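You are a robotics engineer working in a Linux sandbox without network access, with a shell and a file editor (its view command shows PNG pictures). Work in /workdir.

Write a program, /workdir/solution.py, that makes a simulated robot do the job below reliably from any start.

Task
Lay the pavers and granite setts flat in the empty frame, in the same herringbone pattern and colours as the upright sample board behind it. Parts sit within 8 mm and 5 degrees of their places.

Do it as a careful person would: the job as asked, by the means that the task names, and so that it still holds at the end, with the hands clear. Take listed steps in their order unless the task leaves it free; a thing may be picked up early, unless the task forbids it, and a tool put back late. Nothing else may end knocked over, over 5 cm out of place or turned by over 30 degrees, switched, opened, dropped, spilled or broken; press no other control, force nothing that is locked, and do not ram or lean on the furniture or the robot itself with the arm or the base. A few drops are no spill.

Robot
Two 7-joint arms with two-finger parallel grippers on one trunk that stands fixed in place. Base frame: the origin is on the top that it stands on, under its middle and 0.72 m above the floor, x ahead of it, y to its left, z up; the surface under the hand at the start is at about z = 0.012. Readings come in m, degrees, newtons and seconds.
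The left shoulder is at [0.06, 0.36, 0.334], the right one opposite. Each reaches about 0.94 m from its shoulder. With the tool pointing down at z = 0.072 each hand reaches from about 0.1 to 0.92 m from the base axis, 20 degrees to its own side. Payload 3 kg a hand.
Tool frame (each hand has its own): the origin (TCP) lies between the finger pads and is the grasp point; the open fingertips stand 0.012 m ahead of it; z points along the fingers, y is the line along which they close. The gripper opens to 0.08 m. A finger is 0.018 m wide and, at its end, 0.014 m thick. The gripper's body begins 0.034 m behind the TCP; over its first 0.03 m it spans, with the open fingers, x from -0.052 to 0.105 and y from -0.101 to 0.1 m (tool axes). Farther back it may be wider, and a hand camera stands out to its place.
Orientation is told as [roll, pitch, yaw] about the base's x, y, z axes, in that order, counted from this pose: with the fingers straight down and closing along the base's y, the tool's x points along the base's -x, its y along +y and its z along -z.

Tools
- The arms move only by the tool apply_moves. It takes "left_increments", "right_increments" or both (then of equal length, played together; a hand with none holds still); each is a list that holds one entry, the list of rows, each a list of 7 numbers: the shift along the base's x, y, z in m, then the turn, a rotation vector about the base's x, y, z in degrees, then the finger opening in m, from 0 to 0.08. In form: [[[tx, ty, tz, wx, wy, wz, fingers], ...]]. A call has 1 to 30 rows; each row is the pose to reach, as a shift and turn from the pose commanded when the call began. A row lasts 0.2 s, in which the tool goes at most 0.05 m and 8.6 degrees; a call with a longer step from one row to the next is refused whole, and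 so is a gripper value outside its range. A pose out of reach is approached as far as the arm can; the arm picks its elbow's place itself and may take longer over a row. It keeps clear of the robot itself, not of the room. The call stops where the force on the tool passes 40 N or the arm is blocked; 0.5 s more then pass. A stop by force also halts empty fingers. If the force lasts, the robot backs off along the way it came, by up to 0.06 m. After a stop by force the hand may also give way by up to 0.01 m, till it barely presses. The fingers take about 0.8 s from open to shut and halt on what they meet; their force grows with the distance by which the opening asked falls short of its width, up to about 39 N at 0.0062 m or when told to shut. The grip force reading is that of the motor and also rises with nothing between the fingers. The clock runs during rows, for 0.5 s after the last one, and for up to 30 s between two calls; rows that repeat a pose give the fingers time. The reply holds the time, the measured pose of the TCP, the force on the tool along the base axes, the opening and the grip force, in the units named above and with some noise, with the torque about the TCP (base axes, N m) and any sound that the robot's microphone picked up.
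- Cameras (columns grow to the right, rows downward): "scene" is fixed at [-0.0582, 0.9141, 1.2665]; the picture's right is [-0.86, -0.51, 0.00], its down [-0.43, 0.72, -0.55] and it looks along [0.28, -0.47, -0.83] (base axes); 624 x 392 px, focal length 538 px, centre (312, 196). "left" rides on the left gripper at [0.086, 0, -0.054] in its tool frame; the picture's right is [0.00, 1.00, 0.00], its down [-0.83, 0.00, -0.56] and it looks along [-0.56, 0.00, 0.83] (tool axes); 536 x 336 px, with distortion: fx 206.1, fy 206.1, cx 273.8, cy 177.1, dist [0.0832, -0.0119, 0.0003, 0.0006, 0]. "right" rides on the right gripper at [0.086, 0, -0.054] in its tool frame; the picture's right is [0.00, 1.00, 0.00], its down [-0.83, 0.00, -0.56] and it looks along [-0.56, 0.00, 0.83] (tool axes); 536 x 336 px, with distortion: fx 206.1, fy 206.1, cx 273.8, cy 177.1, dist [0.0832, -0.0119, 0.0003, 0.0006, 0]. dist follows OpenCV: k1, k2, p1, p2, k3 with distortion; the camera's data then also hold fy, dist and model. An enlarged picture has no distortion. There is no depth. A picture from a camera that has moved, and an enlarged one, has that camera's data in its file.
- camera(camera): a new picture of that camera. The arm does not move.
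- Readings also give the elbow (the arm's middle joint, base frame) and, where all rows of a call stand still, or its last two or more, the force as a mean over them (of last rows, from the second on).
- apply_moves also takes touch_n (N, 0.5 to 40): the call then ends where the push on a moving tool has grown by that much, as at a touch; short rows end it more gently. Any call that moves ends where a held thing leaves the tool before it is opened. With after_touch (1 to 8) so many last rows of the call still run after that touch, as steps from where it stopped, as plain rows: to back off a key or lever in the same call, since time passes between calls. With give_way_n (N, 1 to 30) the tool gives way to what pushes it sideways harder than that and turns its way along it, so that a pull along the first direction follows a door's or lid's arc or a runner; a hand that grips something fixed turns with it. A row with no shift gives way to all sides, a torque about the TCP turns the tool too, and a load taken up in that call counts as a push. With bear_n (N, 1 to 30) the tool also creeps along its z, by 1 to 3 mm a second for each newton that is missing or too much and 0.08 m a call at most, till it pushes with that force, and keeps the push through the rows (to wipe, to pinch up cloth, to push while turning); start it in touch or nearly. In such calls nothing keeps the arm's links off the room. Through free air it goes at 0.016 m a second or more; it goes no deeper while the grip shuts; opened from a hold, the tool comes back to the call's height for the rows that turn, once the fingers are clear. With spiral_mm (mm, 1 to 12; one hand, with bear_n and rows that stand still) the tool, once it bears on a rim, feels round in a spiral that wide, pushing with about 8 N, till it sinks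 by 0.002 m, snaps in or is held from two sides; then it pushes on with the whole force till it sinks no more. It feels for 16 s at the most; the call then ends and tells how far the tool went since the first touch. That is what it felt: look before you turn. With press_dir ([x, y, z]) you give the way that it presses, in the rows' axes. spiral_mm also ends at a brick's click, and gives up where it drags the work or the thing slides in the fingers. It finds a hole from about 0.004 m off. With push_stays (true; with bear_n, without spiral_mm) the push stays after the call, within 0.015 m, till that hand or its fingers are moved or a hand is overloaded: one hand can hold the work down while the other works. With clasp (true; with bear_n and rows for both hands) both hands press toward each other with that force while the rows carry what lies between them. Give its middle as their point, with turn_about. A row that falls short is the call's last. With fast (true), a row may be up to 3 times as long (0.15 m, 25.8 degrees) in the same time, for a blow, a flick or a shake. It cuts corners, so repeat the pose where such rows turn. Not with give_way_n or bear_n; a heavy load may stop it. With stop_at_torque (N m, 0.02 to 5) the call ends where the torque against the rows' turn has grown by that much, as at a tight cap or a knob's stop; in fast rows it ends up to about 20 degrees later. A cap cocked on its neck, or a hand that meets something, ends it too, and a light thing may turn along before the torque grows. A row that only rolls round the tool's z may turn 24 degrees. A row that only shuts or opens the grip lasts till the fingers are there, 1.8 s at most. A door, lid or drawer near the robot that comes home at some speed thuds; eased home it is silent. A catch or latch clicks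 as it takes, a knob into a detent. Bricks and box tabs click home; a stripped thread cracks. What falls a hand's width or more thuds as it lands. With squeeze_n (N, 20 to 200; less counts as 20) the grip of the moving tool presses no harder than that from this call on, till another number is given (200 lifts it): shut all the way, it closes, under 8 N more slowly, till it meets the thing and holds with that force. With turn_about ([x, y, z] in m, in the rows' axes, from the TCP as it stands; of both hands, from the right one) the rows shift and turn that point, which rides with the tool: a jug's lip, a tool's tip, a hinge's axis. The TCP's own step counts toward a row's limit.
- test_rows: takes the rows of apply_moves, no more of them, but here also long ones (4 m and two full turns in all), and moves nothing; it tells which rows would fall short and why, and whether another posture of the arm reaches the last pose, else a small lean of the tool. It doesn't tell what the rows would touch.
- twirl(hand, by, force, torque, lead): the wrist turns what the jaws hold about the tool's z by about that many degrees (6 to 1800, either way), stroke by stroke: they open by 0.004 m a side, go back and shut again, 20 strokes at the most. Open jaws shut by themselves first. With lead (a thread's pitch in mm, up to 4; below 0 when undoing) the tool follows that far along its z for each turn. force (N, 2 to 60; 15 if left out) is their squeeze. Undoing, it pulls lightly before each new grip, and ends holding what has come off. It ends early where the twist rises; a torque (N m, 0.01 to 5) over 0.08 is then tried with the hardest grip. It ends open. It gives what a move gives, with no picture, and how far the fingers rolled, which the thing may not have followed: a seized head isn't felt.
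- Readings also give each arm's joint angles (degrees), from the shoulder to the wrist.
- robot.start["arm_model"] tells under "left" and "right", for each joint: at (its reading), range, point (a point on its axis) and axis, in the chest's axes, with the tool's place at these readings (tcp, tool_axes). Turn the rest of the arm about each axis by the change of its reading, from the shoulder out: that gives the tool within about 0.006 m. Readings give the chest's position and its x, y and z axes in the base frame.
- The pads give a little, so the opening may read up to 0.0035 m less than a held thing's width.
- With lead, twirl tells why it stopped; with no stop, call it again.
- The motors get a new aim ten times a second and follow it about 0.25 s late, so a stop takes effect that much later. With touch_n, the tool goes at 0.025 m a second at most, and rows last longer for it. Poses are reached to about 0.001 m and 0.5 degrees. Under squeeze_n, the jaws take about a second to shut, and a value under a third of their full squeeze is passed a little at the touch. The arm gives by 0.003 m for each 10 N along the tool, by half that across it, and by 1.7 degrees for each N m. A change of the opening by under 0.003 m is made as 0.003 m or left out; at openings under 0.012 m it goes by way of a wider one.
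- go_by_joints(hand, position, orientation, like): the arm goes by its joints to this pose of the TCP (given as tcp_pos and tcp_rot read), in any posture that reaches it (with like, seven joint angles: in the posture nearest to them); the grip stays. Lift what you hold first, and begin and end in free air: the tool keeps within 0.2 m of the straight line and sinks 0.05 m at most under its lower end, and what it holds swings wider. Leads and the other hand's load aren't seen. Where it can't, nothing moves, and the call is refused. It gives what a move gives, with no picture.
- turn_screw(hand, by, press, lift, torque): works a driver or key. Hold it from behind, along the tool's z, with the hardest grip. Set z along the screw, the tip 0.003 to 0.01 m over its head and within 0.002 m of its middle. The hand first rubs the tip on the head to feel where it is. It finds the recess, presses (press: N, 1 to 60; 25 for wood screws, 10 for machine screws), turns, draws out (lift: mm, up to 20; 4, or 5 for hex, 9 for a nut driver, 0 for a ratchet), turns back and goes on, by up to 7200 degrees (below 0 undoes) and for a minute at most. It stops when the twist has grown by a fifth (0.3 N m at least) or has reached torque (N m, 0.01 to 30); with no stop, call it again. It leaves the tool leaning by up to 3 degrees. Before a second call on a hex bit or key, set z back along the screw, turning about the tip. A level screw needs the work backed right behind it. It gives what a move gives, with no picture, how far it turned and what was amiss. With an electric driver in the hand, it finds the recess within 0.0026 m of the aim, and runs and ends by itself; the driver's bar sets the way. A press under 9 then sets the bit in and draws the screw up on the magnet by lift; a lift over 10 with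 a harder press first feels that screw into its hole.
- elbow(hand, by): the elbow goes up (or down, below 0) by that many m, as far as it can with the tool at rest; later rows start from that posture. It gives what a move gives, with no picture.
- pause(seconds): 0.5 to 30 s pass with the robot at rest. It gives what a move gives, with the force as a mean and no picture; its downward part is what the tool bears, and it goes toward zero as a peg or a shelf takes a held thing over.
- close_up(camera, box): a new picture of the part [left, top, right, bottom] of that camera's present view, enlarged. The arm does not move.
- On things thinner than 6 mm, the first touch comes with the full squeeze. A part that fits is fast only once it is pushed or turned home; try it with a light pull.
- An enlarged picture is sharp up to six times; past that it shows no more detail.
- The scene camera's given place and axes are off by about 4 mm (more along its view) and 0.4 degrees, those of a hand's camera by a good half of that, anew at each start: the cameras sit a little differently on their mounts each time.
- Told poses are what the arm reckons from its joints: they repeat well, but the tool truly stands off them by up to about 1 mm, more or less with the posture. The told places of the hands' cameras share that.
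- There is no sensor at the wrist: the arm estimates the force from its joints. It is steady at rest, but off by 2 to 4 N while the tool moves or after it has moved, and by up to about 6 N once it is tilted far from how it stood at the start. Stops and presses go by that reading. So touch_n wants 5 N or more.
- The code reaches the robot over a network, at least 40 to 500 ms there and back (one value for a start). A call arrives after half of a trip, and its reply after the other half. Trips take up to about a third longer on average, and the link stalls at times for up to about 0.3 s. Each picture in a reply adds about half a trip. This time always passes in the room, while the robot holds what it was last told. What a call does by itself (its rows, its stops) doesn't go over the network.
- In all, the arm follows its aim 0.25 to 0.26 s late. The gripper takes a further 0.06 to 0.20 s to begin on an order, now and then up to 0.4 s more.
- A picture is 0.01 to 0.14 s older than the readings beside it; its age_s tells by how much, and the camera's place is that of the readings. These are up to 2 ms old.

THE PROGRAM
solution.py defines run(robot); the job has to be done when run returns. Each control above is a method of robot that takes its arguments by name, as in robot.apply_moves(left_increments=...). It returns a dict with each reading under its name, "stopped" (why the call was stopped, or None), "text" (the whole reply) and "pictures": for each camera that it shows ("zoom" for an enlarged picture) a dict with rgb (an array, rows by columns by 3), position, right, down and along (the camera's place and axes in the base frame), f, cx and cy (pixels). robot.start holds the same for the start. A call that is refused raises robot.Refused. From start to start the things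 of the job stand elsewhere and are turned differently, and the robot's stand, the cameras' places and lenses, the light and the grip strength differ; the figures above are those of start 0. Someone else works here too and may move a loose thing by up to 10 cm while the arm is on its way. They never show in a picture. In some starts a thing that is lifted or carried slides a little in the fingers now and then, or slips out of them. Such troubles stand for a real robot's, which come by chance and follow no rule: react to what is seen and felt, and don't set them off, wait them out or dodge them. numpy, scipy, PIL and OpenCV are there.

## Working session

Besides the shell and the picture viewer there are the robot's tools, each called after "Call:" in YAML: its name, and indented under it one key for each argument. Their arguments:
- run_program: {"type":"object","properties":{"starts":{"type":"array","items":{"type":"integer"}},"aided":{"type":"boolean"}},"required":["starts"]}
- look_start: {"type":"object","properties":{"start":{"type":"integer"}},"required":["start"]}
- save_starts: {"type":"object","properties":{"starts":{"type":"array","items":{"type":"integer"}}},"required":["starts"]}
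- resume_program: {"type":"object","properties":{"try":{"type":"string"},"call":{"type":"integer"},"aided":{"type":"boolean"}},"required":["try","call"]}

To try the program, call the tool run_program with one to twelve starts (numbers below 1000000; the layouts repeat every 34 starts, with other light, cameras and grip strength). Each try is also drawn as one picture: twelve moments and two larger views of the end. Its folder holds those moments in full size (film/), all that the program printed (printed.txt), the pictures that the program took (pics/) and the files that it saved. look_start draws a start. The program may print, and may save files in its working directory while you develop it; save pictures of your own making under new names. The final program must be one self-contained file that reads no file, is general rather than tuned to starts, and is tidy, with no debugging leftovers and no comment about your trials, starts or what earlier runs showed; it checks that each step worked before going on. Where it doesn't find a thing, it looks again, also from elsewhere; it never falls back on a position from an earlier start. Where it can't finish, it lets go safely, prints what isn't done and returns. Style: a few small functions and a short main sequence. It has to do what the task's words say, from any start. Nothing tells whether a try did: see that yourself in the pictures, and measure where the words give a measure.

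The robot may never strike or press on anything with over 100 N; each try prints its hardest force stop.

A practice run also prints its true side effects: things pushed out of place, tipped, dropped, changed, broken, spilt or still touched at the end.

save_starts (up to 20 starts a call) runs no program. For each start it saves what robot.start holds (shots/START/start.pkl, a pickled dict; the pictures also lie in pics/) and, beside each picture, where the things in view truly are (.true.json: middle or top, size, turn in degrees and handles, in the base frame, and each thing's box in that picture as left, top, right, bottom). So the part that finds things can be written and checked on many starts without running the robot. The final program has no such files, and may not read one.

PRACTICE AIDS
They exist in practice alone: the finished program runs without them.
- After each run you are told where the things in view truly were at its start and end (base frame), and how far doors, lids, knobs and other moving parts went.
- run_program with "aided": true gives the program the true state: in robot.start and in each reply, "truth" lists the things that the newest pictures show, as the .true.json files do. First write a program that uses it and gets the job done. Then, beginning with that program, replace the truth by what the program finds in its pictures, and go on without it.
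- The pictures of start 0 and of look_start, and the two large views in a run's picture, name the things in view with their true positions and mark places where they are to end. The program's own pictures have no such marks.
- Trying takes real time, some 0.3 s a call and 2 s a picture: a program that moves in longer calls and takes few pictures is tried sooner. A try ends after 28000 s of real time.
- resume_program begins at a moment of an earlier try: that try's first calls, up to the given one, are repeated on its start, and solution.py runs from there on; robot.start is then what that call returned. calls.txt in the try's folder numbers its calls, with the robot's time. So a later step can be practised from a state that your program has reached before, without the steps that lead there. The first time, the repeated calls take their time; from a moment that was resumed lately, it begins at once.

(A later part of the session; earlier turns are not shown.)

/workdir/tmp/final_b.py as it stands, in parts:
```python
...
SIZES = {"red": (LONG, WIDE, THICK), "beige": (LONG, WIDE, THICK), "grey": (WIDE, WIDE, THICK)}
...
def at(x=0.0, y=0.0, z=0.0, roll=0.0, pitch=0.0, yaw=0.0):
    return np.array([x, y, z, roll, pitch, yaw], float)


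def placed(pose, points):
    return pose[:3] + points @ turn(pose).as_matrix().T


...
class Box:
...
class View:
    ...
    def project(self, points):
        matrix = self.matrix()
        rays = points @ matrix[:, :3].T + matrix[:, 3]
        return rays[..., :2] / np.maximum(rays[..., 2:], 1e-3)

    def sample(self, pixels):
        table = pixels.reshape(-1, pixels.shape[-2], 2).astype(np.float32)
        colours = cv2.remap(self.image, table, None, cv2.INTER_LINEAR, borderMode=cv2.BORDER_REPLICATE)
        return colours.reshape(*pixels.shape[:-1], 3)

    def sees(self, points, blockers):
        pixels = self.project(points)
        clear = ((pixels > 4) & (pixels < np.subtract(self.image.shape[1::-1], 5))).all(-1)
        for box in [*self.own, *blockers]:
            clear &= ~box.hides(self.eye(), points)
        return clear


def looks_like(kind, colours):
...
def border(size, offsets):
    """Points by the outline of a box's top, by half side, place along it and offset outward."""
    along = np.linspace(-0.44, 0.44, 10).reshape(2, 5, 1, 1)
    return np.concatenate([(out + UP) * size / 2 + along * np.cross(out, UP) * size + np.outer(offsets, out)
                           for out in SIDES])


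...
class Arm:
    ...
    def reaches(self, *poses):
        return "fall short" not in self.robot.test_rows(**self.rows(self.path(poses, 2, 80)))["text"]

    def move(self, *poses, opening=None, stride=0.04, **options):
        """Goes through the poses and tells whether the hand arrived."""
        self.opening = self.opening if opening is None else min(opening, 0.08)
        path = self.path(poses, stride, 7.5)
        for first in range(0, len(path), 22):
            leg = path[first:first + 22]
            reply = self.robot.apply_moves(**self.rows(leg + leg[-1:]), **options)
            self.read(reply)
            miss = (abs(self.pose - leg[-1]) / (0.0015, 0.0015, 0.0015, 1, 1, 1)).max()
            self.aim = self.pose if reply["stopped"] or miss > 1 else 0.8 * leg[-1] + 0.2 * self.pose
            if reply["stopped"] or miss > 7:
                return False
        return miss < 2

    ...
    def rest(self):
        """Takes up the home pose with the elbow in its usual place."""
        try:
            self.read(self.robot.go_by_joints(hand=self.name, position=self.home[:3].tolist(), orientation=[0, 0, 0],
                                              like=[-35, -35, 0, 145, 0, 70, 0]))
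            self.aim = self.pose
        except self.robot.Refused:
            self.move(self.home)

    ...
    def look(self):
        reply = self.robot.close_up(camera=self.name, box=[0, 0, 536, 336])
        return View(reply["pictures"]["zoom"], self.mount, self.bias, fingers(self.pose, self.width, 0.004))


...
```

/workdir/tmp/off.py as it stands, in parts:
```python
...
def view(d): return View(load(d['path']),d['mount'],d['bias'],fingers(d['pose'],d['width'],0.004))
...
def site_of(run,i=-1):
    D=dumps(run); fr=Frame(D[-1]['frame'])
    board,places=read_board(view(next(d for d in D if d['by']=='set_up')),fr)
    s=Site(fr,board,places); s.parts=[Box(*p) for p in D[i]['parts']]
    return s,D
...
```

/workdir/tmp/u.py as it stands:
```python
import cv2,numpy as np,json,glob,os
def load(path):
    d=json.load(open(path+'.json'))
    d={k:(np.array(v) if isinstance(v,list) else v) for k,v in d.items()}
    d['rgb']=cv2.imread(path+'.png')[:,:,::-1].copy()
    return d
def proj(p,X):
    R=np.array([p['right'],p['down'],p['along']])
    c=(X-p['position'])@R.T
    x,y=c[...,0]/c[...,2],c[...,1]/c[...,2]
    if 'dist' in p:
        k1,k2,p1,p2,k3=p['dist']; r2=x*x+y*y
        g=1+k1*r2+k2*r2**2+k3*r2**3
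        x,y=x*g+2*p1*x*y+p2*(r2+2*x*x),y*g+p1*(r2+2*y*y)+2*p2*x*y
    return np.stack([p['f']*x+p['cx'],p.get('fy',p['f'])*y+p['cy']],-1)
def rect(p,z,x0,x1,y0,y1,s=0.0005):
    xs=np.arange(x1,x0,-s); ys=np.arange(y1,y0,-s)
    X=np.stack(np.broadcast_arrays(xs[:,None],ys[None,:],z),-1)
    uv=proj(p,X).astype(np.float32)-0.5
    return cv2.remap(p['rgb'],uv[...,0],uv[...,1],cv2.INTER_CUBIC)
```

View /workdir/runs/035_start215/film.png

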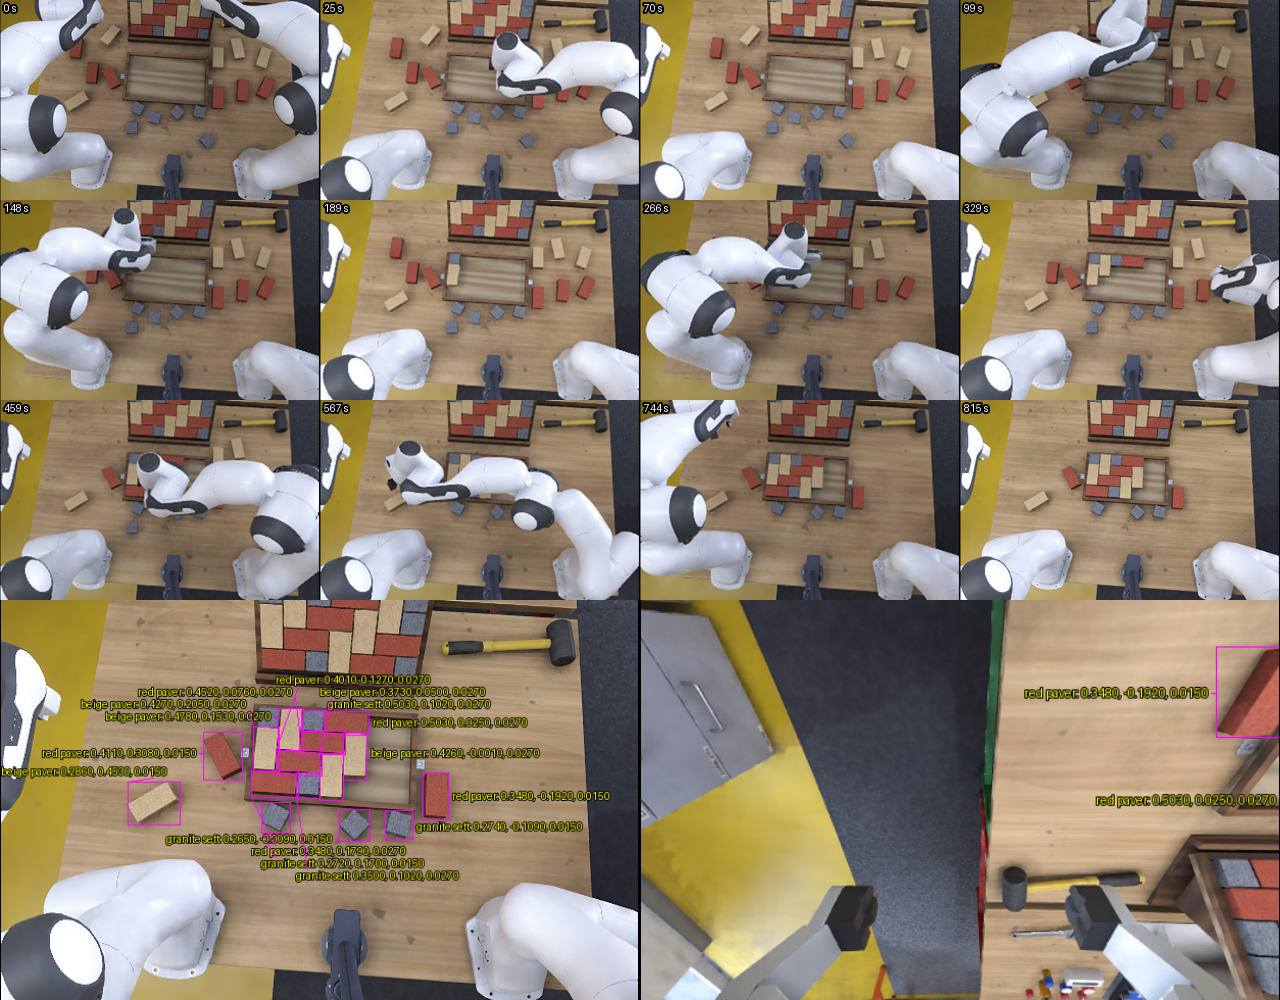

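```bash
cd /workdir; cat runs/035_start215/printed.txt; awk '{printf "%s %s %s | ", $1,$2,$4} NR%6==0{print ""}' runs/035_start215/calls.txt | sed 's/apply_moves/M/g;s/close_up/PIC/g;s/test_rows/t/g;s/go_by_joints/J/g' | tail -40; ls runs/035_start215/pics | wc -l; cat tmp/mkres.py; cat dev/build.py
```

```text
Not laid: grey, grey, grey, red, red, beige
187 361.8 PIC | 188 364.0 M | 189 366.8 M | 190 368.7 M | 191 369.0 PIC | 192 370.7 M | 
193 374.9 M | 194 375.2 PIC | 195 378.4 M | 196 381.2 M | 197 382.6 M | 198 384.0 M | 
199 385.4 M | 200 385.7 t | 201 387.1 M | 202 387.5 PIC | 203 394.9 M | 204 396.4 J | 
205 396.7 t | 206 397.0 t | 207 400.0 M | 208 400.3 PIC | 209 402.6 M | 210 405.4 M | 
211 406.8 M | 212 407.1 PIC | 213 409.4 M | 214 413.6 M | 215 413.9 PIC | 216 417.8 M | 
217 420.8 M | 218 422.2 M | 219 423.6 M | 220 425.1 M | 221 425.4 t | 222 426.8 M | 
223 427.1 PIC | 224 432.9 M | 225 434.2 J | 226 434.5 t | 227 434.9 t | 228 440.1 M | 
229 440.4 PIC | 230 443.7 M | 231 446.3 M | 232 449.5 M | 233 450.8 M | 234 452.4 M | 
235 452.7 t | 236 454.5 M | 237 454.8 PIC | 238 459.2 t | 239 459.6 t | 240 464.2 M | 
241 464.5 PIC | 242 467.4 M | 243 470.3 M | 244 471.9 M | 245 472.2 PIC | 246 473.8 M | 
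247 476.8 M | 248 477.1 PIC | 249 479.9 M | 250 482.7 M | 251 484.1 M | 252 485.5 M | 
253 486.9 M | 254 487.2 t | 255 488.9 M | 256 489.2 PIC | 257 492.1 t | 258 492.4 t | 
259 496.5 M | 260 496.8 PIC | 261 499.3 M | 262 502.1 M | 263 504.0 M | 264 504.3 PIC | 
265 505.9 M | 266 509.7 M | 267 510.0 PIC | 268 513.3 M | 269 516.1 M | 270 517.5 M | 
271 518.9 M | 272 520.3 M | 273 520.7 t | 274 522.3 M | 275 522.6 PIC | 276 525.0 t | 
277 525.3 t | 278 528.5 M | 279 528.8 PIC | 280 531.2 M | 281 534.0 M | 282 535.7 M | 
283 536.0 PIC | 284 537.6 M | 285 540.6 M | 286 540.9 PIC | 287 544.2 M | 288 547.0 M | 
289 548.4 M | 290 549.8 M | 291 551.2 M | 292 551.5 t | 293 553.1 M | 294 553.4 PIC | 
295 555.2 t | 296 555.5 t | 297 555.8 t | 298 561.6 M | 299 562.0 PIC | 300 563.8 M | 
301 564.1 t | 302 565.5 M | 303 565.8 PIC | 304 566.6 t | 305 566.9 t | 306 567.2 t | 
307 574.4 M | 308 574.7 PIC | 309 579.1 M | 310 579.4 PIC | 311 584.5 M | 312 584.8 PIC | 
313 587.7 M | 314 588.0 PIC | 315 592.4 M | 316 593.8 J | 317 598.2 M | 318 598.6 PIC | 
319 602.8 M | 320 603.1 PIC | 321 608.6 M | 322 608.9 PIC | 323 612.5 M | 324 612.8 PIC | 
325 617.2 M | 326 618.4 J | 327 618.7 t | 328 619.0 t | 329 619.4 t | 330 624.8 M | 
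331 627.2 M | 332 627.6 PIC | 333 629.3 M | 334 629.6 t | 335 631.0 M | 336 631.4 PIC | 
337 632.1 t | 338 632.5 t | 339 632.8 t | 340 638.8 M | 341 639.1 PIC | 342 643.4 M | 
343 643.7 PIC | 344 648.3 M | 345 648.6 PIC | 346 651.9 M | 347 652.2 PIC | 348 656.4 M | 
349 658.2 J | 350 662.7 M | 351 663.0 PIC | 352 667.4 M | 353 667.7 PIC | 354 672.7 M | 
355 673.0 PIC | 356 676.6 M | 357 676.9 PIC | 358 681.6 M | 359 682.7 J | 360 683.1 t | 
361 683.4 t | 362 683.8 t | 363 689.2 M | 364 691.7 M | 365 692.0 PIC | 366 693.7 M | 
367 694.0 t | 368 695.4 M | 369 695.7 PIC | 370 696.5 t | 371 696.8 t | 372 697.1 t | 
373 704.3 M | 374 705.7 M | 375 706.0 PIC | 376 710.4 M | 377 710.6 PIC | 378 716.0 M | 
379 716.3 PIC | 380 719.6 M | 381 720.0 PIC | 382 724.3 M | 383 726.3 J | 384 730.7 M | 
385 731.0 PIC | 386 735.1 M | 387 735.5 PIC | 388 740.5 M | 389 740.8 PIC | 390 744.3 M | 
391 744.6 PIC | 392 748.7 M | 393 749.9 J | 394 750.2 t | 395 750.5 t | 396 750.8 t | 
397 756.3 M | 398 758.9 M | 399 759.2 PIC | 400 761.0 M | 401 761.4 t | 402 762.8 M | 
403 763.1 PIC | 404 763.9 t | 405 764.3 t | 406 764.6 t | 407 770.2 M | 408 770.5 PIC | 
409 774.7 M | 410 775.0 PIC | 411 779.7 M | 412 780.0 PIC | 413 783.0 M | 414 783.4 PIC | 
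415 787.9 M | 416 789.7 J | 417 794.1 M | 418 794.4 PIC | 419 798.9 M | 420 799.2 PIC | 
421 804.1 M | 422 804.4 PIC | 423 808.6 M | 424 809.0 PIC | 425 813.4 M | 426 814.5 J | 
222
# usage: mkres.py RUN PIC NMOVES -> builds a solution that goes on from the state after picture PIC (parts as at PIC+1)
import sys,os,pickle,base64
sys.path.insert(0,'/workdir')
os.system('python3 /workdir/dev/build.py')
from d import *
import solution as S
from solution import *
S.log=lambda *a:None
run,i,n=sys.argv[1],int(sys.argv[2]),int(sys.argv[3])
D=dumps(run)
def view(d): return View(load(d['path']),d['mount'],d['bias'],fingers(d['pose'],d['width'],0.004))
fr=Frame(D[-1]['frame'])
board,places=read_board(view(next(d for d in D if d['by']=='set_up')),fr)
last={d['hand']:(d['mount'],d['bias']) for d in D}
st=dict(frame=fr.pose.tolist(),board=board.tolist(),places=[(str(p.kind),p.size.tolist(),p.pose.tolist()) for p in places],parts=[(str(k),s.tolist(),p.tolist()) for k,s,p in D[i+1]['parts']],arms={k:(m.tolist(),b.tolist()) for k,(m,b) in last.items()})
src=open('/workdir/dev/p5_main.py').read()
open('/workdir/dev/t_res.py','w').write(src+f'''

def run(robot):
    st = {st!r}
    arms = [Arm(robot, "right"), Arm(robot, "left")]
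    for arm in arms:
        arm.mount[:], arm.bias = st["arms"][arm.name][0], np.array(st["arms"][arm.name][1]); arm.read(robot.start); arm.aim = arm.pose
    site = Site(Frame(np.array(st["frame"])), np.array(st["board"]), [Box(*p) for p in st["places"]])
    site.parts = [Box(*p) for p in st["parts"]]
    for _ in range({n}):
        if not site.empty() or not work(site, arms): break
''')
os.system('python3 /workdir/dev/build.py /workdir/dev/t_res.py')
import sys,glob,re
final='final' in sys.argv
extra=[a for a in sys.argv[1:] if a.endswith('.py')]
files=sorted(glob.glob('/workdir/dev/p[0-9]_*.py'))
if extra: files=[f for f in files if not f.endswith('_main.py')]+extra
src=''.join(open(f).read() for f in files)
DBG='''
np.set_printoptions(precision=4, suppress=True, linewidth=200)
TRUTH, SHOTS, MM, _LOG = [], [], np.array([1e3, 1e3, 1e3, 1, 1, 1]), []
SITE, HELDP = [], []
def dump(arm, reply):
    import pickle, sys
    s = SITE[0] if SITE else None
    fr = sys._getframe(2)
    d = dict(hand=arm.name, pose=arm.pose, width=arm.width, mount=arm.mount.copy(), truth=list(TRUTH), by=fr.f_code.co_name, bias=arm.bias, frame=s.frame.pose if s else None,
             parts=[(p.kind, p.size, p.pose) for p in s.parts] if s else [], board=[(p.kind, p.size, p.pose) for p in s.board] if s else [],
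             in_hand=fr.f_locals.get("part_in_hand"), kind=getattr(fr.f_locals.get("part"), "kind", None))
    SHOTS.append(d)
    with open("dump.pkl", "ab") as f: pickle.dump(d, f)
def log(*a):
    if not _LOG: _LOG.append(open("log.txt", "w"))
    print(*[np.array2string(x, precision=4 if abs(x).max(initial=0) < 1e9 else 1, separator=" ", formatter={"float_kind": lambda v: f"{round(v, 4):.4g}"}) if isinstance(x, np.ndarray) else x for x in a], file=_LOG[0], flush=True)
'''
if final:
    src=''.join(l for l in src.splitlines(True) if not l.rstrip().endswith('#D'))
else:
    src=src.replace('\nLONG, WIDE',DBG+'\nLONG, WIDE',1)
    src+='''

_run = run
def run(robot):
    try: _run(robot)
    except Exception:
        import traceback; log("CRASH", traceback.format_exc()); print(traceback.format_exc()[-600:])
'''
open('/workdir/solution.py','w').write(src)
print(len(src.splitlines()),'lines')
```

```bash
cd /workdir && python3 dev/build.py && cat dev/p4_steps.py | sed -n 150,215p; cat tmp/off.py; cat tmp/cov.py; cat tmp/rep.sh
```

```text
1007 lines
    """The moves that slide a part which can't be gripped to where the hand has more room."""
    bases = [Box("base", (0.4, 0.4, 1), at(0.06, y)) for y in (-0.36, 0.36)]
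    back = Box("back", (0.2, 3, 1), compose(site.frame.pose, at(BOARD[0] + 0.1)))

    def room(part, step):
        points, near = part.points((15, 8, 3)), site.near(part)[1:]
        way = [clearance(points + step[:3] * t, near) for t in np.linspace(0, 1, 9)]
        far = clearance((part.pose + step)[None, :3], [*bases, back, *site.board]) - 0.08
        if min(way) < min(way[0] - 0.0005, 0.003):
            return -1
        return min(way[-1], 0.03) + min(far, 0) - 0.05 * np.linalg.norm(step)

    steps = [at(*step) for step in lattice(*[np.arange(-0.06, 0.061, 0.02)] * 2)]
    kinds = [place.kind for place in site.due()]
    best = [(part, max(steps, key=lambda step: room(part, step))) for part in site.loose()
            if part.kind in kinds or site.framed(part.pose[:3]) or not part.flat()]
    return [(part, part.pose + step) for part, step in best if np.linalg.norm(step) > 0.01]


def choose(site, arms, moves, ways):
    """The easiest of the moves that a hand can make in one of these ways: (arm, part, grip, goal), or None."""
    options, found = [], {part: ways(site, part, goal) for part, goal in dict(moves).items()}
    for (part, goal), arm in itertools.product(moves, arms):
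        for grip in found[part]:
            repeats = sum(other_arm is arm and alike(other, grip) for other_arm, other in part.tried)
            cost = grip.cost + arm.strain(grip.hand) + 3 * repeats - 3 * site.framed(part.pose[:3])
            options.append((cost, arm, part, grip, goal))
    for cost, arm, part, grip, goal in sorted(options, key=lambda option: option[0]):
        if cost > 40:
            break
        park(site, [other for other in arms if other is not arm])
        there = [*route(site, arm.aim, backed(grip.hand)), grip.hand]
        if not arm.reaches(*there):
            continue
        carried = grip.action is carry
        ends = [compose(goal, at(yaw=yaw)) for yaw in (part.twins() if carried else [0])]
        for end in sorted(ends, key=lambda end: abs(holding_pose(end, grip.part_in_hand)[5] + 30 * arm.side)):
            hand = holding_pose(end, grip.part_in_hand)
            onward = [there[-2], *route(site, there[-2], backed(hand))] if carried else []
            room = 0.027 - headroom(site, part, hand) if carried else clearance(body_points(hand), site.obstacles(part))
            if room > 0.003 and arm.reaches(*there, *onward, hand):
                log("CHOOSE", grip.action.__name__, arm.name, part.kind, part.pose, "grip", grip.part_in_hand, round(grip.opening, 4), round(grip.cost, 2), "to", end)  #D
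                return arm, part, grip, end
    return None


# ---------------------------------------------------------------- steps

def park(site, arms):
    for arm in arms:
        if np.linalg.norm((arm.aim - arm.home)[:3]) > 0.01:
            arm.move(*route(site, arm.aim, arm.home), opening=0.08)
            arm.rest()


def approach(site, arm, part, grip, goal, ways):
    """Goes over the part and looks at it again. Gives the grip as it fits now, or None."""
    part.tried.append((arm, grip))
    arrived = arm.move(*route(site, arm.aim, backed(grip.hand)), opening=0.07)
    site.observe([arm.look()], part.pose[:3], 0.11)
    same = [other for other in (ways(site, part, goal) if arrived and part in site.parts else []) if alike(other, grip)]
    return min(same, key=lambda other: other.cost + 50 * np.linalg.norm((other.hand - grip.hand)[:3]), default=None)


def take(site, arm, part, grip):
    """Grips the part and lifts it. Gives its pose in the hand and its grain, or None."""
import sys
sys.path.insert(0,'/workdir'); sys.path.insert(0,'/workdir/tmp')
from d import *
import solution as S
from solution import *
S.log=lambda *a:None
def view(d): return View(load(d['path']),d['mount'],d['bias'],fingers(d['pose'],d['width'],0.004))
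class FakeArm(Arm):
    def __init__(self,name):
        self.name,self.side=name,1 if name=='left' else -1
        self.home=at(0.36,0.6*self.side,0.35); self.aim=self.pose=self.home
    def reaches(self,*p): return True
def site_of(run,i=-1):
    D=dumps(run); fr=Frame(D[-1]['frame'])
    board,places=read_board(view(next(d for d in D if d['by']=='set_up')),fr)
    s=Site(fr,board,places); s.parts=[Box(*p) for p in D[i]['parts']]
    return s,D
ARMS=[FakeArm('right'),FakeArm('left')]
from off import *
import time
s,D=site_of('028_start26')
rng=np.random.default_rng(int(sys.argv[1])); zone=sys.argv[2]
fx,fy=s.frame.pose[:2]
res=[]
t0=time.time()
while len(res)<int(sys.argv[3]):
    kind=rng.choice(['beige','grey'])
    side=rng.choice([-1,1])
    if zone=='side': x,y=rng.uniform(0.56,0.76),fy+side*rng.uniform(0.2,0.3)
    elif zone=='front': x,y=rng.uniform(0.55,0.6),fy+rng.uniform(-0.22,0.22)
    elif zone=='rim': x,y=rng.uniform(0.25,0.56),fy+rng.uniform(-0.27,0.27)
    yaw=rng.choice([rng.uniform(0,180),rng.normal(0,8),rng.normal(90,8)])
    p=Box(kind,SIZES[kind],at(x,y,0.015,yaw=yaw))
    s.parts=[]
    gap=clearance(p.points((21,11,3)),s.obstacles())
    if gap<0.001 or gap>0.03 or s.framed(p.pose[:3]): continue
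    s.parts=[p]
    pl=[q for q in s.places if q.kind==kind][0]
    s.due=lambda:[pl]
    hist=[]
    for step in range(4):
        c=choose(s,ARMS,layings(s),grips)
        if c: hist.append('grip'); break
        c=choose(s,ARMS,shifts(s),rakes)
        if not c: hist.append('NONE(%d presses,%d shifts)'%(len(presses(s,p)),len(shifts(s)))); break
        g=c[2]; hist.append(g.action.__name__+('T' if abs(g.part_in_hand[3:5]).max()>1 else ''))
        if g.action is rake: line=turn(g.hand).apply([0,1,0]); p.pose=p.pose+at(*line*(line@(c[3]-p.pose)[:3]))
        else: p.pose=c[3]
    res.append(tuple(hist))
    if hist[-1]!='grip': print(kind,round(x,3),round(y-fy,3),round(yaw),round(gap,3),hist,flush=True)
print(Counter(res),time.time()-t0)
# usage: rep.sh RUN  -> unusual events only
for f in /workdir/runs/$1_start*/log.txt; do echo "== $f $(grep -c ^MOVE $f) moves, $(grep ^PUT $f | tail -1 | sed 's/.*left/left/')"; grep -E "SLIP|DROP|lost|NO CH|CRASH|Error|passed its|left the tool|blocked|SEARCH|MISSING|MOVE (nud|clea|shi)" $f | sed 's/err \[.*\] w/w/; s/(.* hand)://; s/the force on the tool//' | cut -c1-${2:-170} | head -${3:-25}; done
```

Call:
run_program:
  starts: [215]
  aided: true

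```text
start 215: the program ran to its end; ended at 812 s after 422 calls; force stops 0; side effects: none; picture: runs/036_start215/film.png
truly, at the start (base frame, m): granite sett middle [0.235, 0.092, 0.015], turned -101.0 degrees; beige paver middle [0.558, -0.405, 0.015], turned -18.0 degrees; beige paver middle [0.543, -0.189, 0.015], turned 0.0 degrees; granite sett middle [0.265, -0.009, 0.015], turned 50.0 degrees; red paver middle [0.43, 0.399, 0.015], turned 0.0 degrees; red paver middle [0.549, 0.491, 0.015], turned -1.0 degrees; red paver middle [0.411, 0.308, 0.015], turned 32.0 degrees; red paver middle [0.348, -0.192, 0.015], turned 0.0 degrees; granite sett middle [0.272, 0.17, 0.015], turned -113.0 degrees; beige paver middle [0.286, 0.453, 0.015], turned -53.0 degrees; beige paver middle [0.625, 0.334, 0.015], turned -33.0 degrees; beige paver middle [0.596, -0.282, 0.015], turned 12.0 degrees; granite sett middle [0.274, -0.109, 0.015], turned -12.0 degrees; granite sett middle [0.182, 0.189, 0.015], turned -85.0 degrees; red paver middle [0.411, -0.414, 0.015], turned -24.0 degrees; red paver middle [0.39, -0.307, 0.015], turned -3.0 degrees
truly, at the end (base frame, m): granite sett middle [0.504, 0.1, 0.027], turned 180.0 degrees; beige paver middle [0.478, 0.154, 0.027], turned 0.0 degrees; beige paver middle [0.426, 0.0, 0.027], turned 1.0 degrees; granite sett middle [0.265, -0.009, 0.015], turned 50.0 degrees; red paver middle [0.351, 0.179, 0.027], turned -90.0 degrees; red paver middle [0.503, 0.023, 0.027], turned -90.0 degrees; red paver middle [0.411, 0.308, 0.015], turned 32.0 degrees; red paver middle [0.348, -0.192, 0.015], turned 0.0 degrees; granite sett middle [0.272, 0.17, 0.015], turned -113.0 degrees; beige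 paver middle [0.286, 0.453, 0.015], turned -53.0 degrees; beige paver middle [0.427, 0.206, 0.027], turned 0.0 degrees; beige paver middle [0.372, 0.051, 0.027], turned 1.0 degrees; granite sett middle [0.274, -0.109, 0.015], turned -12.0 degrees; granite sett middle [0.348, 0.102, 0.027], turned -90.0 degrees; red paver middle [0.452, 0.077, 0.027], turned 89.0 degrees; red paver middle [0.401, 0.128, 0.027], turned 90.0 degrees
Not laid: grey, grey, grey, red, red, beige
```

```bash
cd /workdir && tail -45 runs/036_start215/log.txt | cut -c1-260; cat dev/p5_main.py | head -30
```

```text
  right to [0.36 -0.6 0.35 0 0 0] 0.08 err [0.2 -0.3 0.3 0 0 -0.2] w 0.0799 [0.8, 1.1, 0.2]  785.4
  left to [0.4552 0.0503 0.27 0 10 -60] 0.08 err [-0.5638 -1.25 -0.2 0.2 -0.1 0.1] w 0.0799 [0.6, -1.0, 0.9]  791.5
  picture 102
  kept beige [0.4778 0.1548 0.027 0 0 -0.3302] 0.96 TRUE [-0.2  0.8  0.  -0.3] t0
  kept beige [0.3725 0.0518 0.027 0 0 1.111] 0.95 TRUE [0.5 0.8 0.  0.1] t0
  kept grey [0.3485 0.1035 0.027 0 0 0.3161] 0.94 TRUE [0.5 1.5 0.  0.3] t0
  kept grey [0.5034 0.1016 0.027 0 0 -90.38] 0.93 TRUE [-0.6  1.6  0.  -0.4] t0
  kept red [0.4014 0.129 0.027 0 0 88.97] 0.93 TRUE [ 0.4  1.   0.  -1. ] t0
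  kept red [0.4519 0.0772 0.027 0 0 89.45] 0.93 TRUE [-0.1  0.2  0.   0.4] t0
  kept beige [0.4258 0.0007 0.027 0 0 0.9662] 0.89 TRUE [-0.2  0.7  0.  -0. ] t0
  kept grey [0.5023 0.2057 0.027 0 0 -0.4808] 0.86 
  kept red [0.5035 0.0235 0.027 0 0 -90.03] 0.85 TRUE [ 0.5  0.5  0.  -0. ] t0
  kept grey [0.2659 -0.0078 0.015 0 0 -39.89] 0.81 TRUE [0.9 1.2 0.  0.1] t0
  kept grey [0.275 -0.1075 0.015 0 0 -13.05] 0.78 TRUE [ 1.   1.5  0.  -1. ] t0
SURVEY [('red', 6), ('beige', 4), ('grey', 6)]
  left to [0.4052 0.1303 0.27 0 35 -60] 0.08 err [-0.1638 -0.5495 0 0.3 0 0.2] w 0.0799 [-0.3, -0.1, -1.0]  796.3
  picture 103
  kept beige [0.3725 0.0513 0.027 0 0 1.237] 0.94 TRUE [0.5 0.3 0.  0.2] t0
  kept beige [0.4775 0.1543 0.027 0 0 -0.4269] 0.94 TRUE [-0.5  0.3  0.  -0.4] t0
  kept grey [0.5032 0.101 0.027 0 0 -90.07] 0.93 TRUE [-0.8  1.   0.  -0.1] t0
  kept beige [0.4267 0.2065 0.027 0 0 0.1202] 0.92 TRUE [-0.3  0.5  0.   0.1] t0
  kept grey [0.3482 0.1031 0.027 0 0 0.3423] 0.91 TRUE [0.2 1.1 0.  0.3] t0
  kept red [0.4517 0.0767 0.027 0 0 89.41] 0.91 TRUE [-0.3 -0.3  0.   0.4] t0
  kept red [0.4013 0.1277 0.027 0 0 89.25] 0.9 TRUE [ 0.3 -0.3  0.  -0.8] t0
  kept beige [0.4257 0.0003 0.027 0 0 1.285] 0.89 TRUE [-0.3  0.3  0.   0.3] t0
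  kept red [0.4104 0.308 0.015 0 0 32.39] 0.88 TRUE [-0.6 -0.   0.   0.4] t0
  kept red [0.5032 0.0251 0.027 0 0 -89.74] 0.86 TRUE [0.2 2.1 0.  0.3] t0
  kept red [0.3505 0.1805 0.027 0 0 -90.72] 0.86 TRUE [-0.5  1.5  0.  -0.7] t0
  kept grey [0.5021 0.204 0.027 0 0 -0.4163] 0.82 
  kept grey [0.2714 0.1706 0.015 0 0 -22.45] 0.76 TRUE [-0.6  0.6  0.   0.6] t0
SURVEY [('red', 6), ('beige', 4), ('grey', 6)]
  left to [0.4052 0.4103 0.27 0 25 -60] 0.08 err [-0.6638 -0.4495 -0.6 0 -0.1 -0.2] w 0.0799 [-0.1, 0.2, 0.9]  801.7
  picture 104
  kept beige [0.4273 0.207 0.027 0 0 0.02] 0.87 TRUE [0.3 1.  0.  0. ] t0
  kept red [0.4112 0.3091 0.015 0 0 32.19] 0.78 TRUE [0.2 1.1 0.  0.2] t0
  kept grey [0.5027 0.2048 0.027 0 0 -0.5105] 0.77 
  new beige [0.2869 0.4538 0.015 0 0 126.6] 0.7 TRUE [ 0.9  0.8  0.  -0.4] t0
SURVEY [('red', 6), ('beige', 5), ('grey', 6)]
  left to [0.5252 0.4103 0.27 0 10 -60] 0.08 err [0.6362 -0.5495 -0.4 0.1 -0.1 -0.2] w 0.0799 [0.1, -0.1, -0.1]  805.1
  picture 105
  kept grey [0.3496 0.1036 0.027 0 0 1.371] 0.81 TRUE [1.6 1.6 0.  1.4] t0
  kept red [0.3513 0.1806 0.027 0 0 -90.95] 0.79 TRUE [ 0.3  1.6  0.  -1. ] t0
  kept red [0.4113 0.3092 0.015 0 0 32.3] 0.79 TRUE [0.3 1.2 0.  0.3] t0
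SURVEY [('red', 6), ('beige', 5), ('grey', 6)]
  left to [0.36 0.6 0.35 0 0 0] 0.08 err [-0.3039 0.1884 0 -0.1 0.1 -0.1] w 0.0799 [-0.5, 0.1, 0.4]  810.0


def work(site, arms):
    """Makes the most useful move that is possible now. Tells whether there was one."""
    for moves, ways in ((nudges, pushes), (layings, grips), (clearings, grips), (shifts, rakes)):
        choice = choose(site, arms, moves(site), ways)
        if choice:
            arm, part, grip, goal = choice
            log("MOVE", moves.__name__)  #D
            expected, origin = set(site.parts), part.pose
            grip = approach(site, arm, part, grip, goal, ways)
            if grip:
                grip.action(site, arm, part, grip, goal)
            check(site, arm, arm.aim, expected)
            for spot in (origin, goal) if grip else ():
                if site.framed(spot[:3]) and np.linalg.norm((spot - arm.aim)[:2]) > 0.1:
                    check(site, arm, spot, set(site.parts))
            log("PUT", part.kind, offset(part, goal) * MM, part in site.parts, "left", len(site.empty()))  #D
            return True
    log("NO CHOICE", [(p.kind, p.pose.round(3).tolist()) for p in site.loose()], [p.kind for p in site.due()])  #D
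    return False


def pave(site, arms):
    """Works and inspects in turn till every place is filled, or nothing helps any more."""
    survey(site, arms, 0)
    for lean in (0, 30, -20, 60):
        left = [len(site.empty())]
        while left[-1] and len(left) - np.argmin(left) < 10 and work(site, arms):
            left.append(len(site.empty()))
```

```bash
cd /workdir && grep -n "0.28[0-9]* 0.45\|NO CH" runs/036_start215/log.txt | cut -c1-220 | head -20; n=$(grep -n "CHOOSE.*beige \[0.28" runs/036_start215/log.txt | head -1 | cut -d: -f1); sed -n "$n,+22p" runs/036_start215/log.txt | cut -c1-240; grep -n "def observe" -A26 dev/p3_site.py
```

```text
86:  new beige [0.2864 0.4537 0.015 0 0 126.6] 0.68 TRUE [ 0.4  0.7  0.  -0.4] t0
423:CHOOSE carry right beige [0.2864 0.4537 0.015 0 0 126.6] grip [0.0061 0 -0.0149 0 27 0] 0.064 2.93 to [0.4756 -0.052 0.027 0 0 -0.0912]
427:  lost beige [0.286 0.4534 0.015 0 0 127.4] 0.51 TRUE [-0.   0.4  0.   0.4] t0
435:NO CHOICE [('red', [0.348, -0.192, 0.015, 0.0, 0.0, -0.106]), ('grey', [0.266, -0.009, 0.015, 0.0, 0.0, -39.734]), ('grey', [0.275, -0.108, 0.015, 0.0, 0.0, -12.042]), ('red', [0.41, 0.309, 0.015, 0.0, 0.0, 32.408]),
509:  new beige [0.2868 0.4537 0.015 0 0 127.1] 0.69 TRUE [0.8 0.7 0.  0.1] t0
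518:CHOOSE carry right beige [0.2868 0.4537 0.015 0 0 127.1] grip [0.0061 0 -0.0149 0 27 0] 0.064 2.93 to [0.4756 -0.052 0.027 0 0 -0.0912]
523:  lost beige [0.2863 0.4521 0.015 0 0 127.4] 0.51 TRUE [ 0.3 -0.9  0.   0.4] t0
531:NO CHOICE [('red', [0.348, -0.192, 0.015, 0.0, 0.0, -0.236]), ('grey', [0.265, -0.008, 0.015, 0.0, 0.0, -40.871]), ('grey', [0.274, -0.108, 0.015, 0.0, 0.0, -12.62]), ('grey', [0.272, 0.172, 0.015, 0.0, 0.0, -23.126]
603:  new beige [0.2868 0.4538 0.015 0 0 126.8] 0.7 TRUE [ 0.8  0.8  0.  -0.2] t0
613:CHOOSE carry right beige [0.2868 0.4538 0.015 0 0 126.8] grip [0.0061 0 -0.0149 0 27 0] 0.064 2.93 to [0.4756 -0.052 0.027 0 0 -0.0912]
618:  lost beige [0.2861 0.4526 0.015 0 0 127.8] 0.52 TRUE [ 0.1 -0.4  0.   0.8] t0
626:NO CHOICE [('grey', [0.275, -0.11, 0.015, 0.0, 0.0, -12.127]), ('red', [0.348, -0.191, 0.015, 0.0, 0.0, -0.335]), ('grey', [0.266, -0.009, 0.015, 0.0, 0.0, -39.79]), ('grey', [0.272, 0.172, 0.015, 0.0, 0.0, -23.364])
703:  new beige [0.2866 0.4535 0.015 0 0 127.1] 0.68 TRUE [0.6 0.5 0.  0.1] t0
710:CHOOSE carry right beige [0.2866 0.4535 0.015 0 0 127.1] grip [0.0061 0 -0.0149 0 27 0] 0.064 2.93 to [0.4756 -0.052 0.027 0 0 -0.0912]
715:  lost beige [0.2862 0.4529 0.015 0 0 127.2] 0.51 TRUE [ 0.2 -0.1  0.   0.2] t0
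723:NO CHOICE [('red', [0.348, -0.192, 0.015, 0.0, 0.0, -0.263]), ('grey', [0.275, -0.108, 0.015, 0.0, 0.0, -12.75]), ('grey', [0.266, -0.008, 0.015, 0.0, 0.0, -40.591]), ('grey', [0.272, 0.171, 0.015, 0.0, 0.0, -22.591]
795:  new beige [0.2869 0.4538 0.015 0 0 126.6] 0.7 TRUE [ 0.9  0.8  0.  -0.4] t0
CHOOSE carry right beige [0.2864 0.4537 0.015 0 0 126.6] grip [0.0061 0 -0.0149 0 27 0] 0.064 2.93 to [0.4756 -0.052 0.027 0 0 -0.0912]
MOVE layings
  right to [0.3181 0.4111 0.1057 0 -27 126.6] 0.07 err [0.1721 0.1081 0.3094 -0.1 -0 0.1523] w 0.07 [-0.6, -2.1, 0.3]  560.2
  picture 66
  lost beige [0.286 0.4534 0.015 0 0 127.4] 0.51 TRUE [-0.   0.4  0.   0.4] t0
  right to [0.3182 0.4111 0.13 -0.02 -27 126.7] 0.07 err [-0.2623 0.1865 0.5 -0.08 -0 0.2218] w 0.07 [-2.3, -0.7, 0.9]  562.2
  right to [0.3182 0.4111 0.1301 -0.036 -27 126.7] 0.08 err [-0.1623 0.1865 0.1 -0.064 -0 0.0774] w 0.0799 [-2.2, -0.9, 0.7]  564.0
  picture 67
  SEARCH beige 0.03 [0.2906 0.4603 0.0371 11.01 27.97 -61.74] 0.47 TRUE [ 4.6  7.3 22.1 -8.7] t0
  SEARCH beige 0.05 [0.2986 0.431 0.0477 -6.068 12.83 -47.02] 0.46 
MISSING ['beige'] [('beige paver', [0.286, 0.453, 0.015], -53.0, 0)]
PUT beige [-190.4 505.1 -12 0 0 -52.48] False left 6
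NO CHOICE [('red', [0.348, -0.192, 0.015, 0.0, 0.0, -0.106]), ('grey', [0.266, -0.009, 0.015, 0.0, 0.0, -39.734]), ('grey', [0.275, -0.108, 0.015, 0.0, 0.0, -12.042]), ('red', [0.41, 0.309, 0.015, 0.0, 0.0, 32.408]), ('grey', [0.272, 0.171,
  right to [0.4552 0.0503 0.27 0 10 0] 0.08 err [-0.1598 -0.138 0.2 0.1 -0.1 0] w 0.0799 [-1.5, 0.6, -0.1]  572.5
  picture 68
  kept grey [0.3488 0.1033 0.027 0 0 0.3337] 0.93 TRUE [0.8 1.3 0.  0.3] t0
  kept beige [0.3728 0.0515 0.027 0 0 0.9273] 0.93 TRUE [ 0.8  0.5  0.  -0.1] t0
  kept red [0.4015 0.1279 0.027 0 0 89.34] 0.89 TRUE [ 0.5 -0.1  0.  -0.7] t0
  kept beige [0.4276 0.2064 0.027 0 0 0.027] 0.88 TRUE [0.6 0.4 0.  0. ] t0
  kept beige [0.4783 0.1543 0.027 0 0 -0.3014] 0.88 TRUE [ 0.3  0.3  0.  -0.3] t0
  kept beige [0.4261 0.0003 0.027 0 0 1.064] 0.88 TRUE [0.1 0.3 0.  0.1] t0
  kept red [0.4521 0.0787 0.027 0 0 89.12] 0.88 TRUE [0.1 1.7 0.  0.1] t0
  kept grey [0.5037 0.101 0.027 0 0 -90.08] 0.88 TRUE [-0.3  1.   0.  -0.1] t0
116:    def observe(self, views, centre, reach):
117-        """Checks the known parts around centre against the pictures and adds those that are new in the last one."""
118-        def in_sight(part):
119-            seen = views[-1].sees(part.points()[1::2], apart(self.obstacles(), part)).mean() > 0.75
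120-            return seen and abs(part.pose[:2] - centre[:2]).max() < reach
121-
122-        known = [part for part in self.parts if in_sight(part)]
123-        fresh = [Box(kind, SIZES[kind], pose - at(z=THICK / 2)) for level in (0, BED)
124-                 for _, kind, pose in rectangles(views[-1], np.r_[centre[:2], level + THICK], reach, SIZES)
125-                 if self.framed(pose[:3]) == (level == BED)]
126-        self.parts = [part for part in self.parts if part not in known]
127-        tall = [part for part in known if not part.flat()]
128-        scores = {part: seek(part, views, FLAT, self.obstacles() + apart(tall, part)) + 0.1 * (part in known)
129-                  for part in known + list(filter(in_sight, fresh))}
130-        for part in sorted(scores, key=scores.get, reverse=True):
131-            doubtful = self.framed(part.pose[:3]) and part.kind not in self.missing()  # bare bed can look like a paver
132-            if scores[part] > (0.66 if doubtful else 0.52) and clearance(part.points(share=0.7), self.obstacles()) > 0:
133-                self.parts.append(part)
134-                log("  kept" if part in known else "  new", part.kind, part.pose, round(scores[part], 2), true_error(part))  #D
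135-            elif part in known: log("  lost", part.kind, part.pose, round(scores[part], 2), true_error(part))  #D
136-
137-    def search(self, views, centre):
138-        """Looks around centre for missing parts that lean on something, lie on top of it or stand on edge."""
139-        for kind in set(self.missing()):
140-            guesses = [Box(kind, np.take(SIZES[kind], axes), at(*centre[:2], 0.04)) for axes in ([0, 1, 2], [0, 2, 1])]
141-            scores = [seek(part, views, ANYHOW, self.near(part), 10000) for part in guesses]
142-            for part, score in zip(guesses, scores): log("  SEARCH", kind, part.size[2], part.pose, round(score, 2), true_error(part))  #D
```

```bash
cd /workdir && cat tmp/d.py; cat > tmp/a1.py <<'E'
from off import *
import cv2
s,D=site_of('036_start215')
tiles=[]
for i in (66,67):
    d=D[i]; v=view(d); p=Box('beige',SIZES['beige'],at(0.2863,0.4534,0.015,yaw=127.2))
    pts=border(p.size,[-0.009,-0.0015,0.0005])
    col=v.sample(v.project(placed(p.pose,pts.reshape(-1,3))[None])).reshape(*pts.shape).mean(1)
    core,ins,out=np.moveaxis(col,1,0)
    print(d['by'],d['path'])
    print(np.c_[core,looks_like('beige',core),np.sqrt((out-ins)**2@[1,1,2]), v.sees(placed(p.pose, border(p.size, [0])[:, 2, 0]),[])].round(2))
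    im=load(d['path'])['rgb'].copy()
    for q in v.project(placed(p.pose,border(p.size,[0])[:,:,0].reshape(-1,3))): cv2.circle(im,tuple(int(round(x)) for x in q),1,(0,255,0),-1)
    tiles.append(im)
from PIL import Image
Image.fromarray(np.vstack(tiles)).save('/workdir/tmp/m1.png'); print(tiles[0].shape)
E
cd tmp && python3 a1.py
```

```text
import pickle,glob,sys,numpy as np
sys.path.insert(0,'/workdir/dev'); sys.path.insert(0,'/workdir/tmp')
from u import load
def dumps(run):
    D=[]
    try: f=open(f'/workdir/runs/{run}/dump.pkl','rb')
    except FileNotFoundError: return D
    while True:
        try: D.append(pickle.load(f))
        except EOFError: break
    for d,p in zip(D,sorted(glob.glob(f'/workdir/runs/{run}/pics/*zoom.png'),key=lambda p:int(p.split('/')[-1].split('_')[0]))): d['path']=p[:-4]
    return D
approach /workdir/runs/036_start215/pics/337_zoom
[[ 0.23 -0.05  0.06  1.    0.02  1.  ]
 [ 0.26 -0.07  0.06  1.    0.03  1.  ]
 [ 0.14 -0.03  0.04  1.    0.18  1.  ]
 [ 0.23 -0.05  0.05  1.    0.07  1.  ]
 [ 0.1  -0.02  0.05  1.    0.24  1.  ]
 [ 0.11 -0.03  0.04  1.    0.28  1.  ]
 [ 0.24 -0.05  0.05  1.    0.14  1.  ]
 [ 0.14 -0.02  0.05  1.    0.15  1.  ]]
check /workdir/runs/036_start215/pics/341_zoom
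[[ 0.19 -0.05  0.05  1.    0.02  1.  ]
 [ 0.22 -0.07  0.06  1.    0.07  1.  ]
 [ 0.1  -0.03  0.04  1.    0.22  1.  ]
 [ 0.19 -0.05  0.05  1.    0.08  1.  ]
 [ 0.07 -0.02  0.05  1.    0.18  1.  ]
 [ 0.08 -0.02  0.04  1.    0.2   1.  ]
 [ 0.19 -0.05  0.06  1.    0.15  1.  ]
 [ 0.1  -0.02  0.05  1.    0.18  1.  ]]
(332, 536, 3)
```

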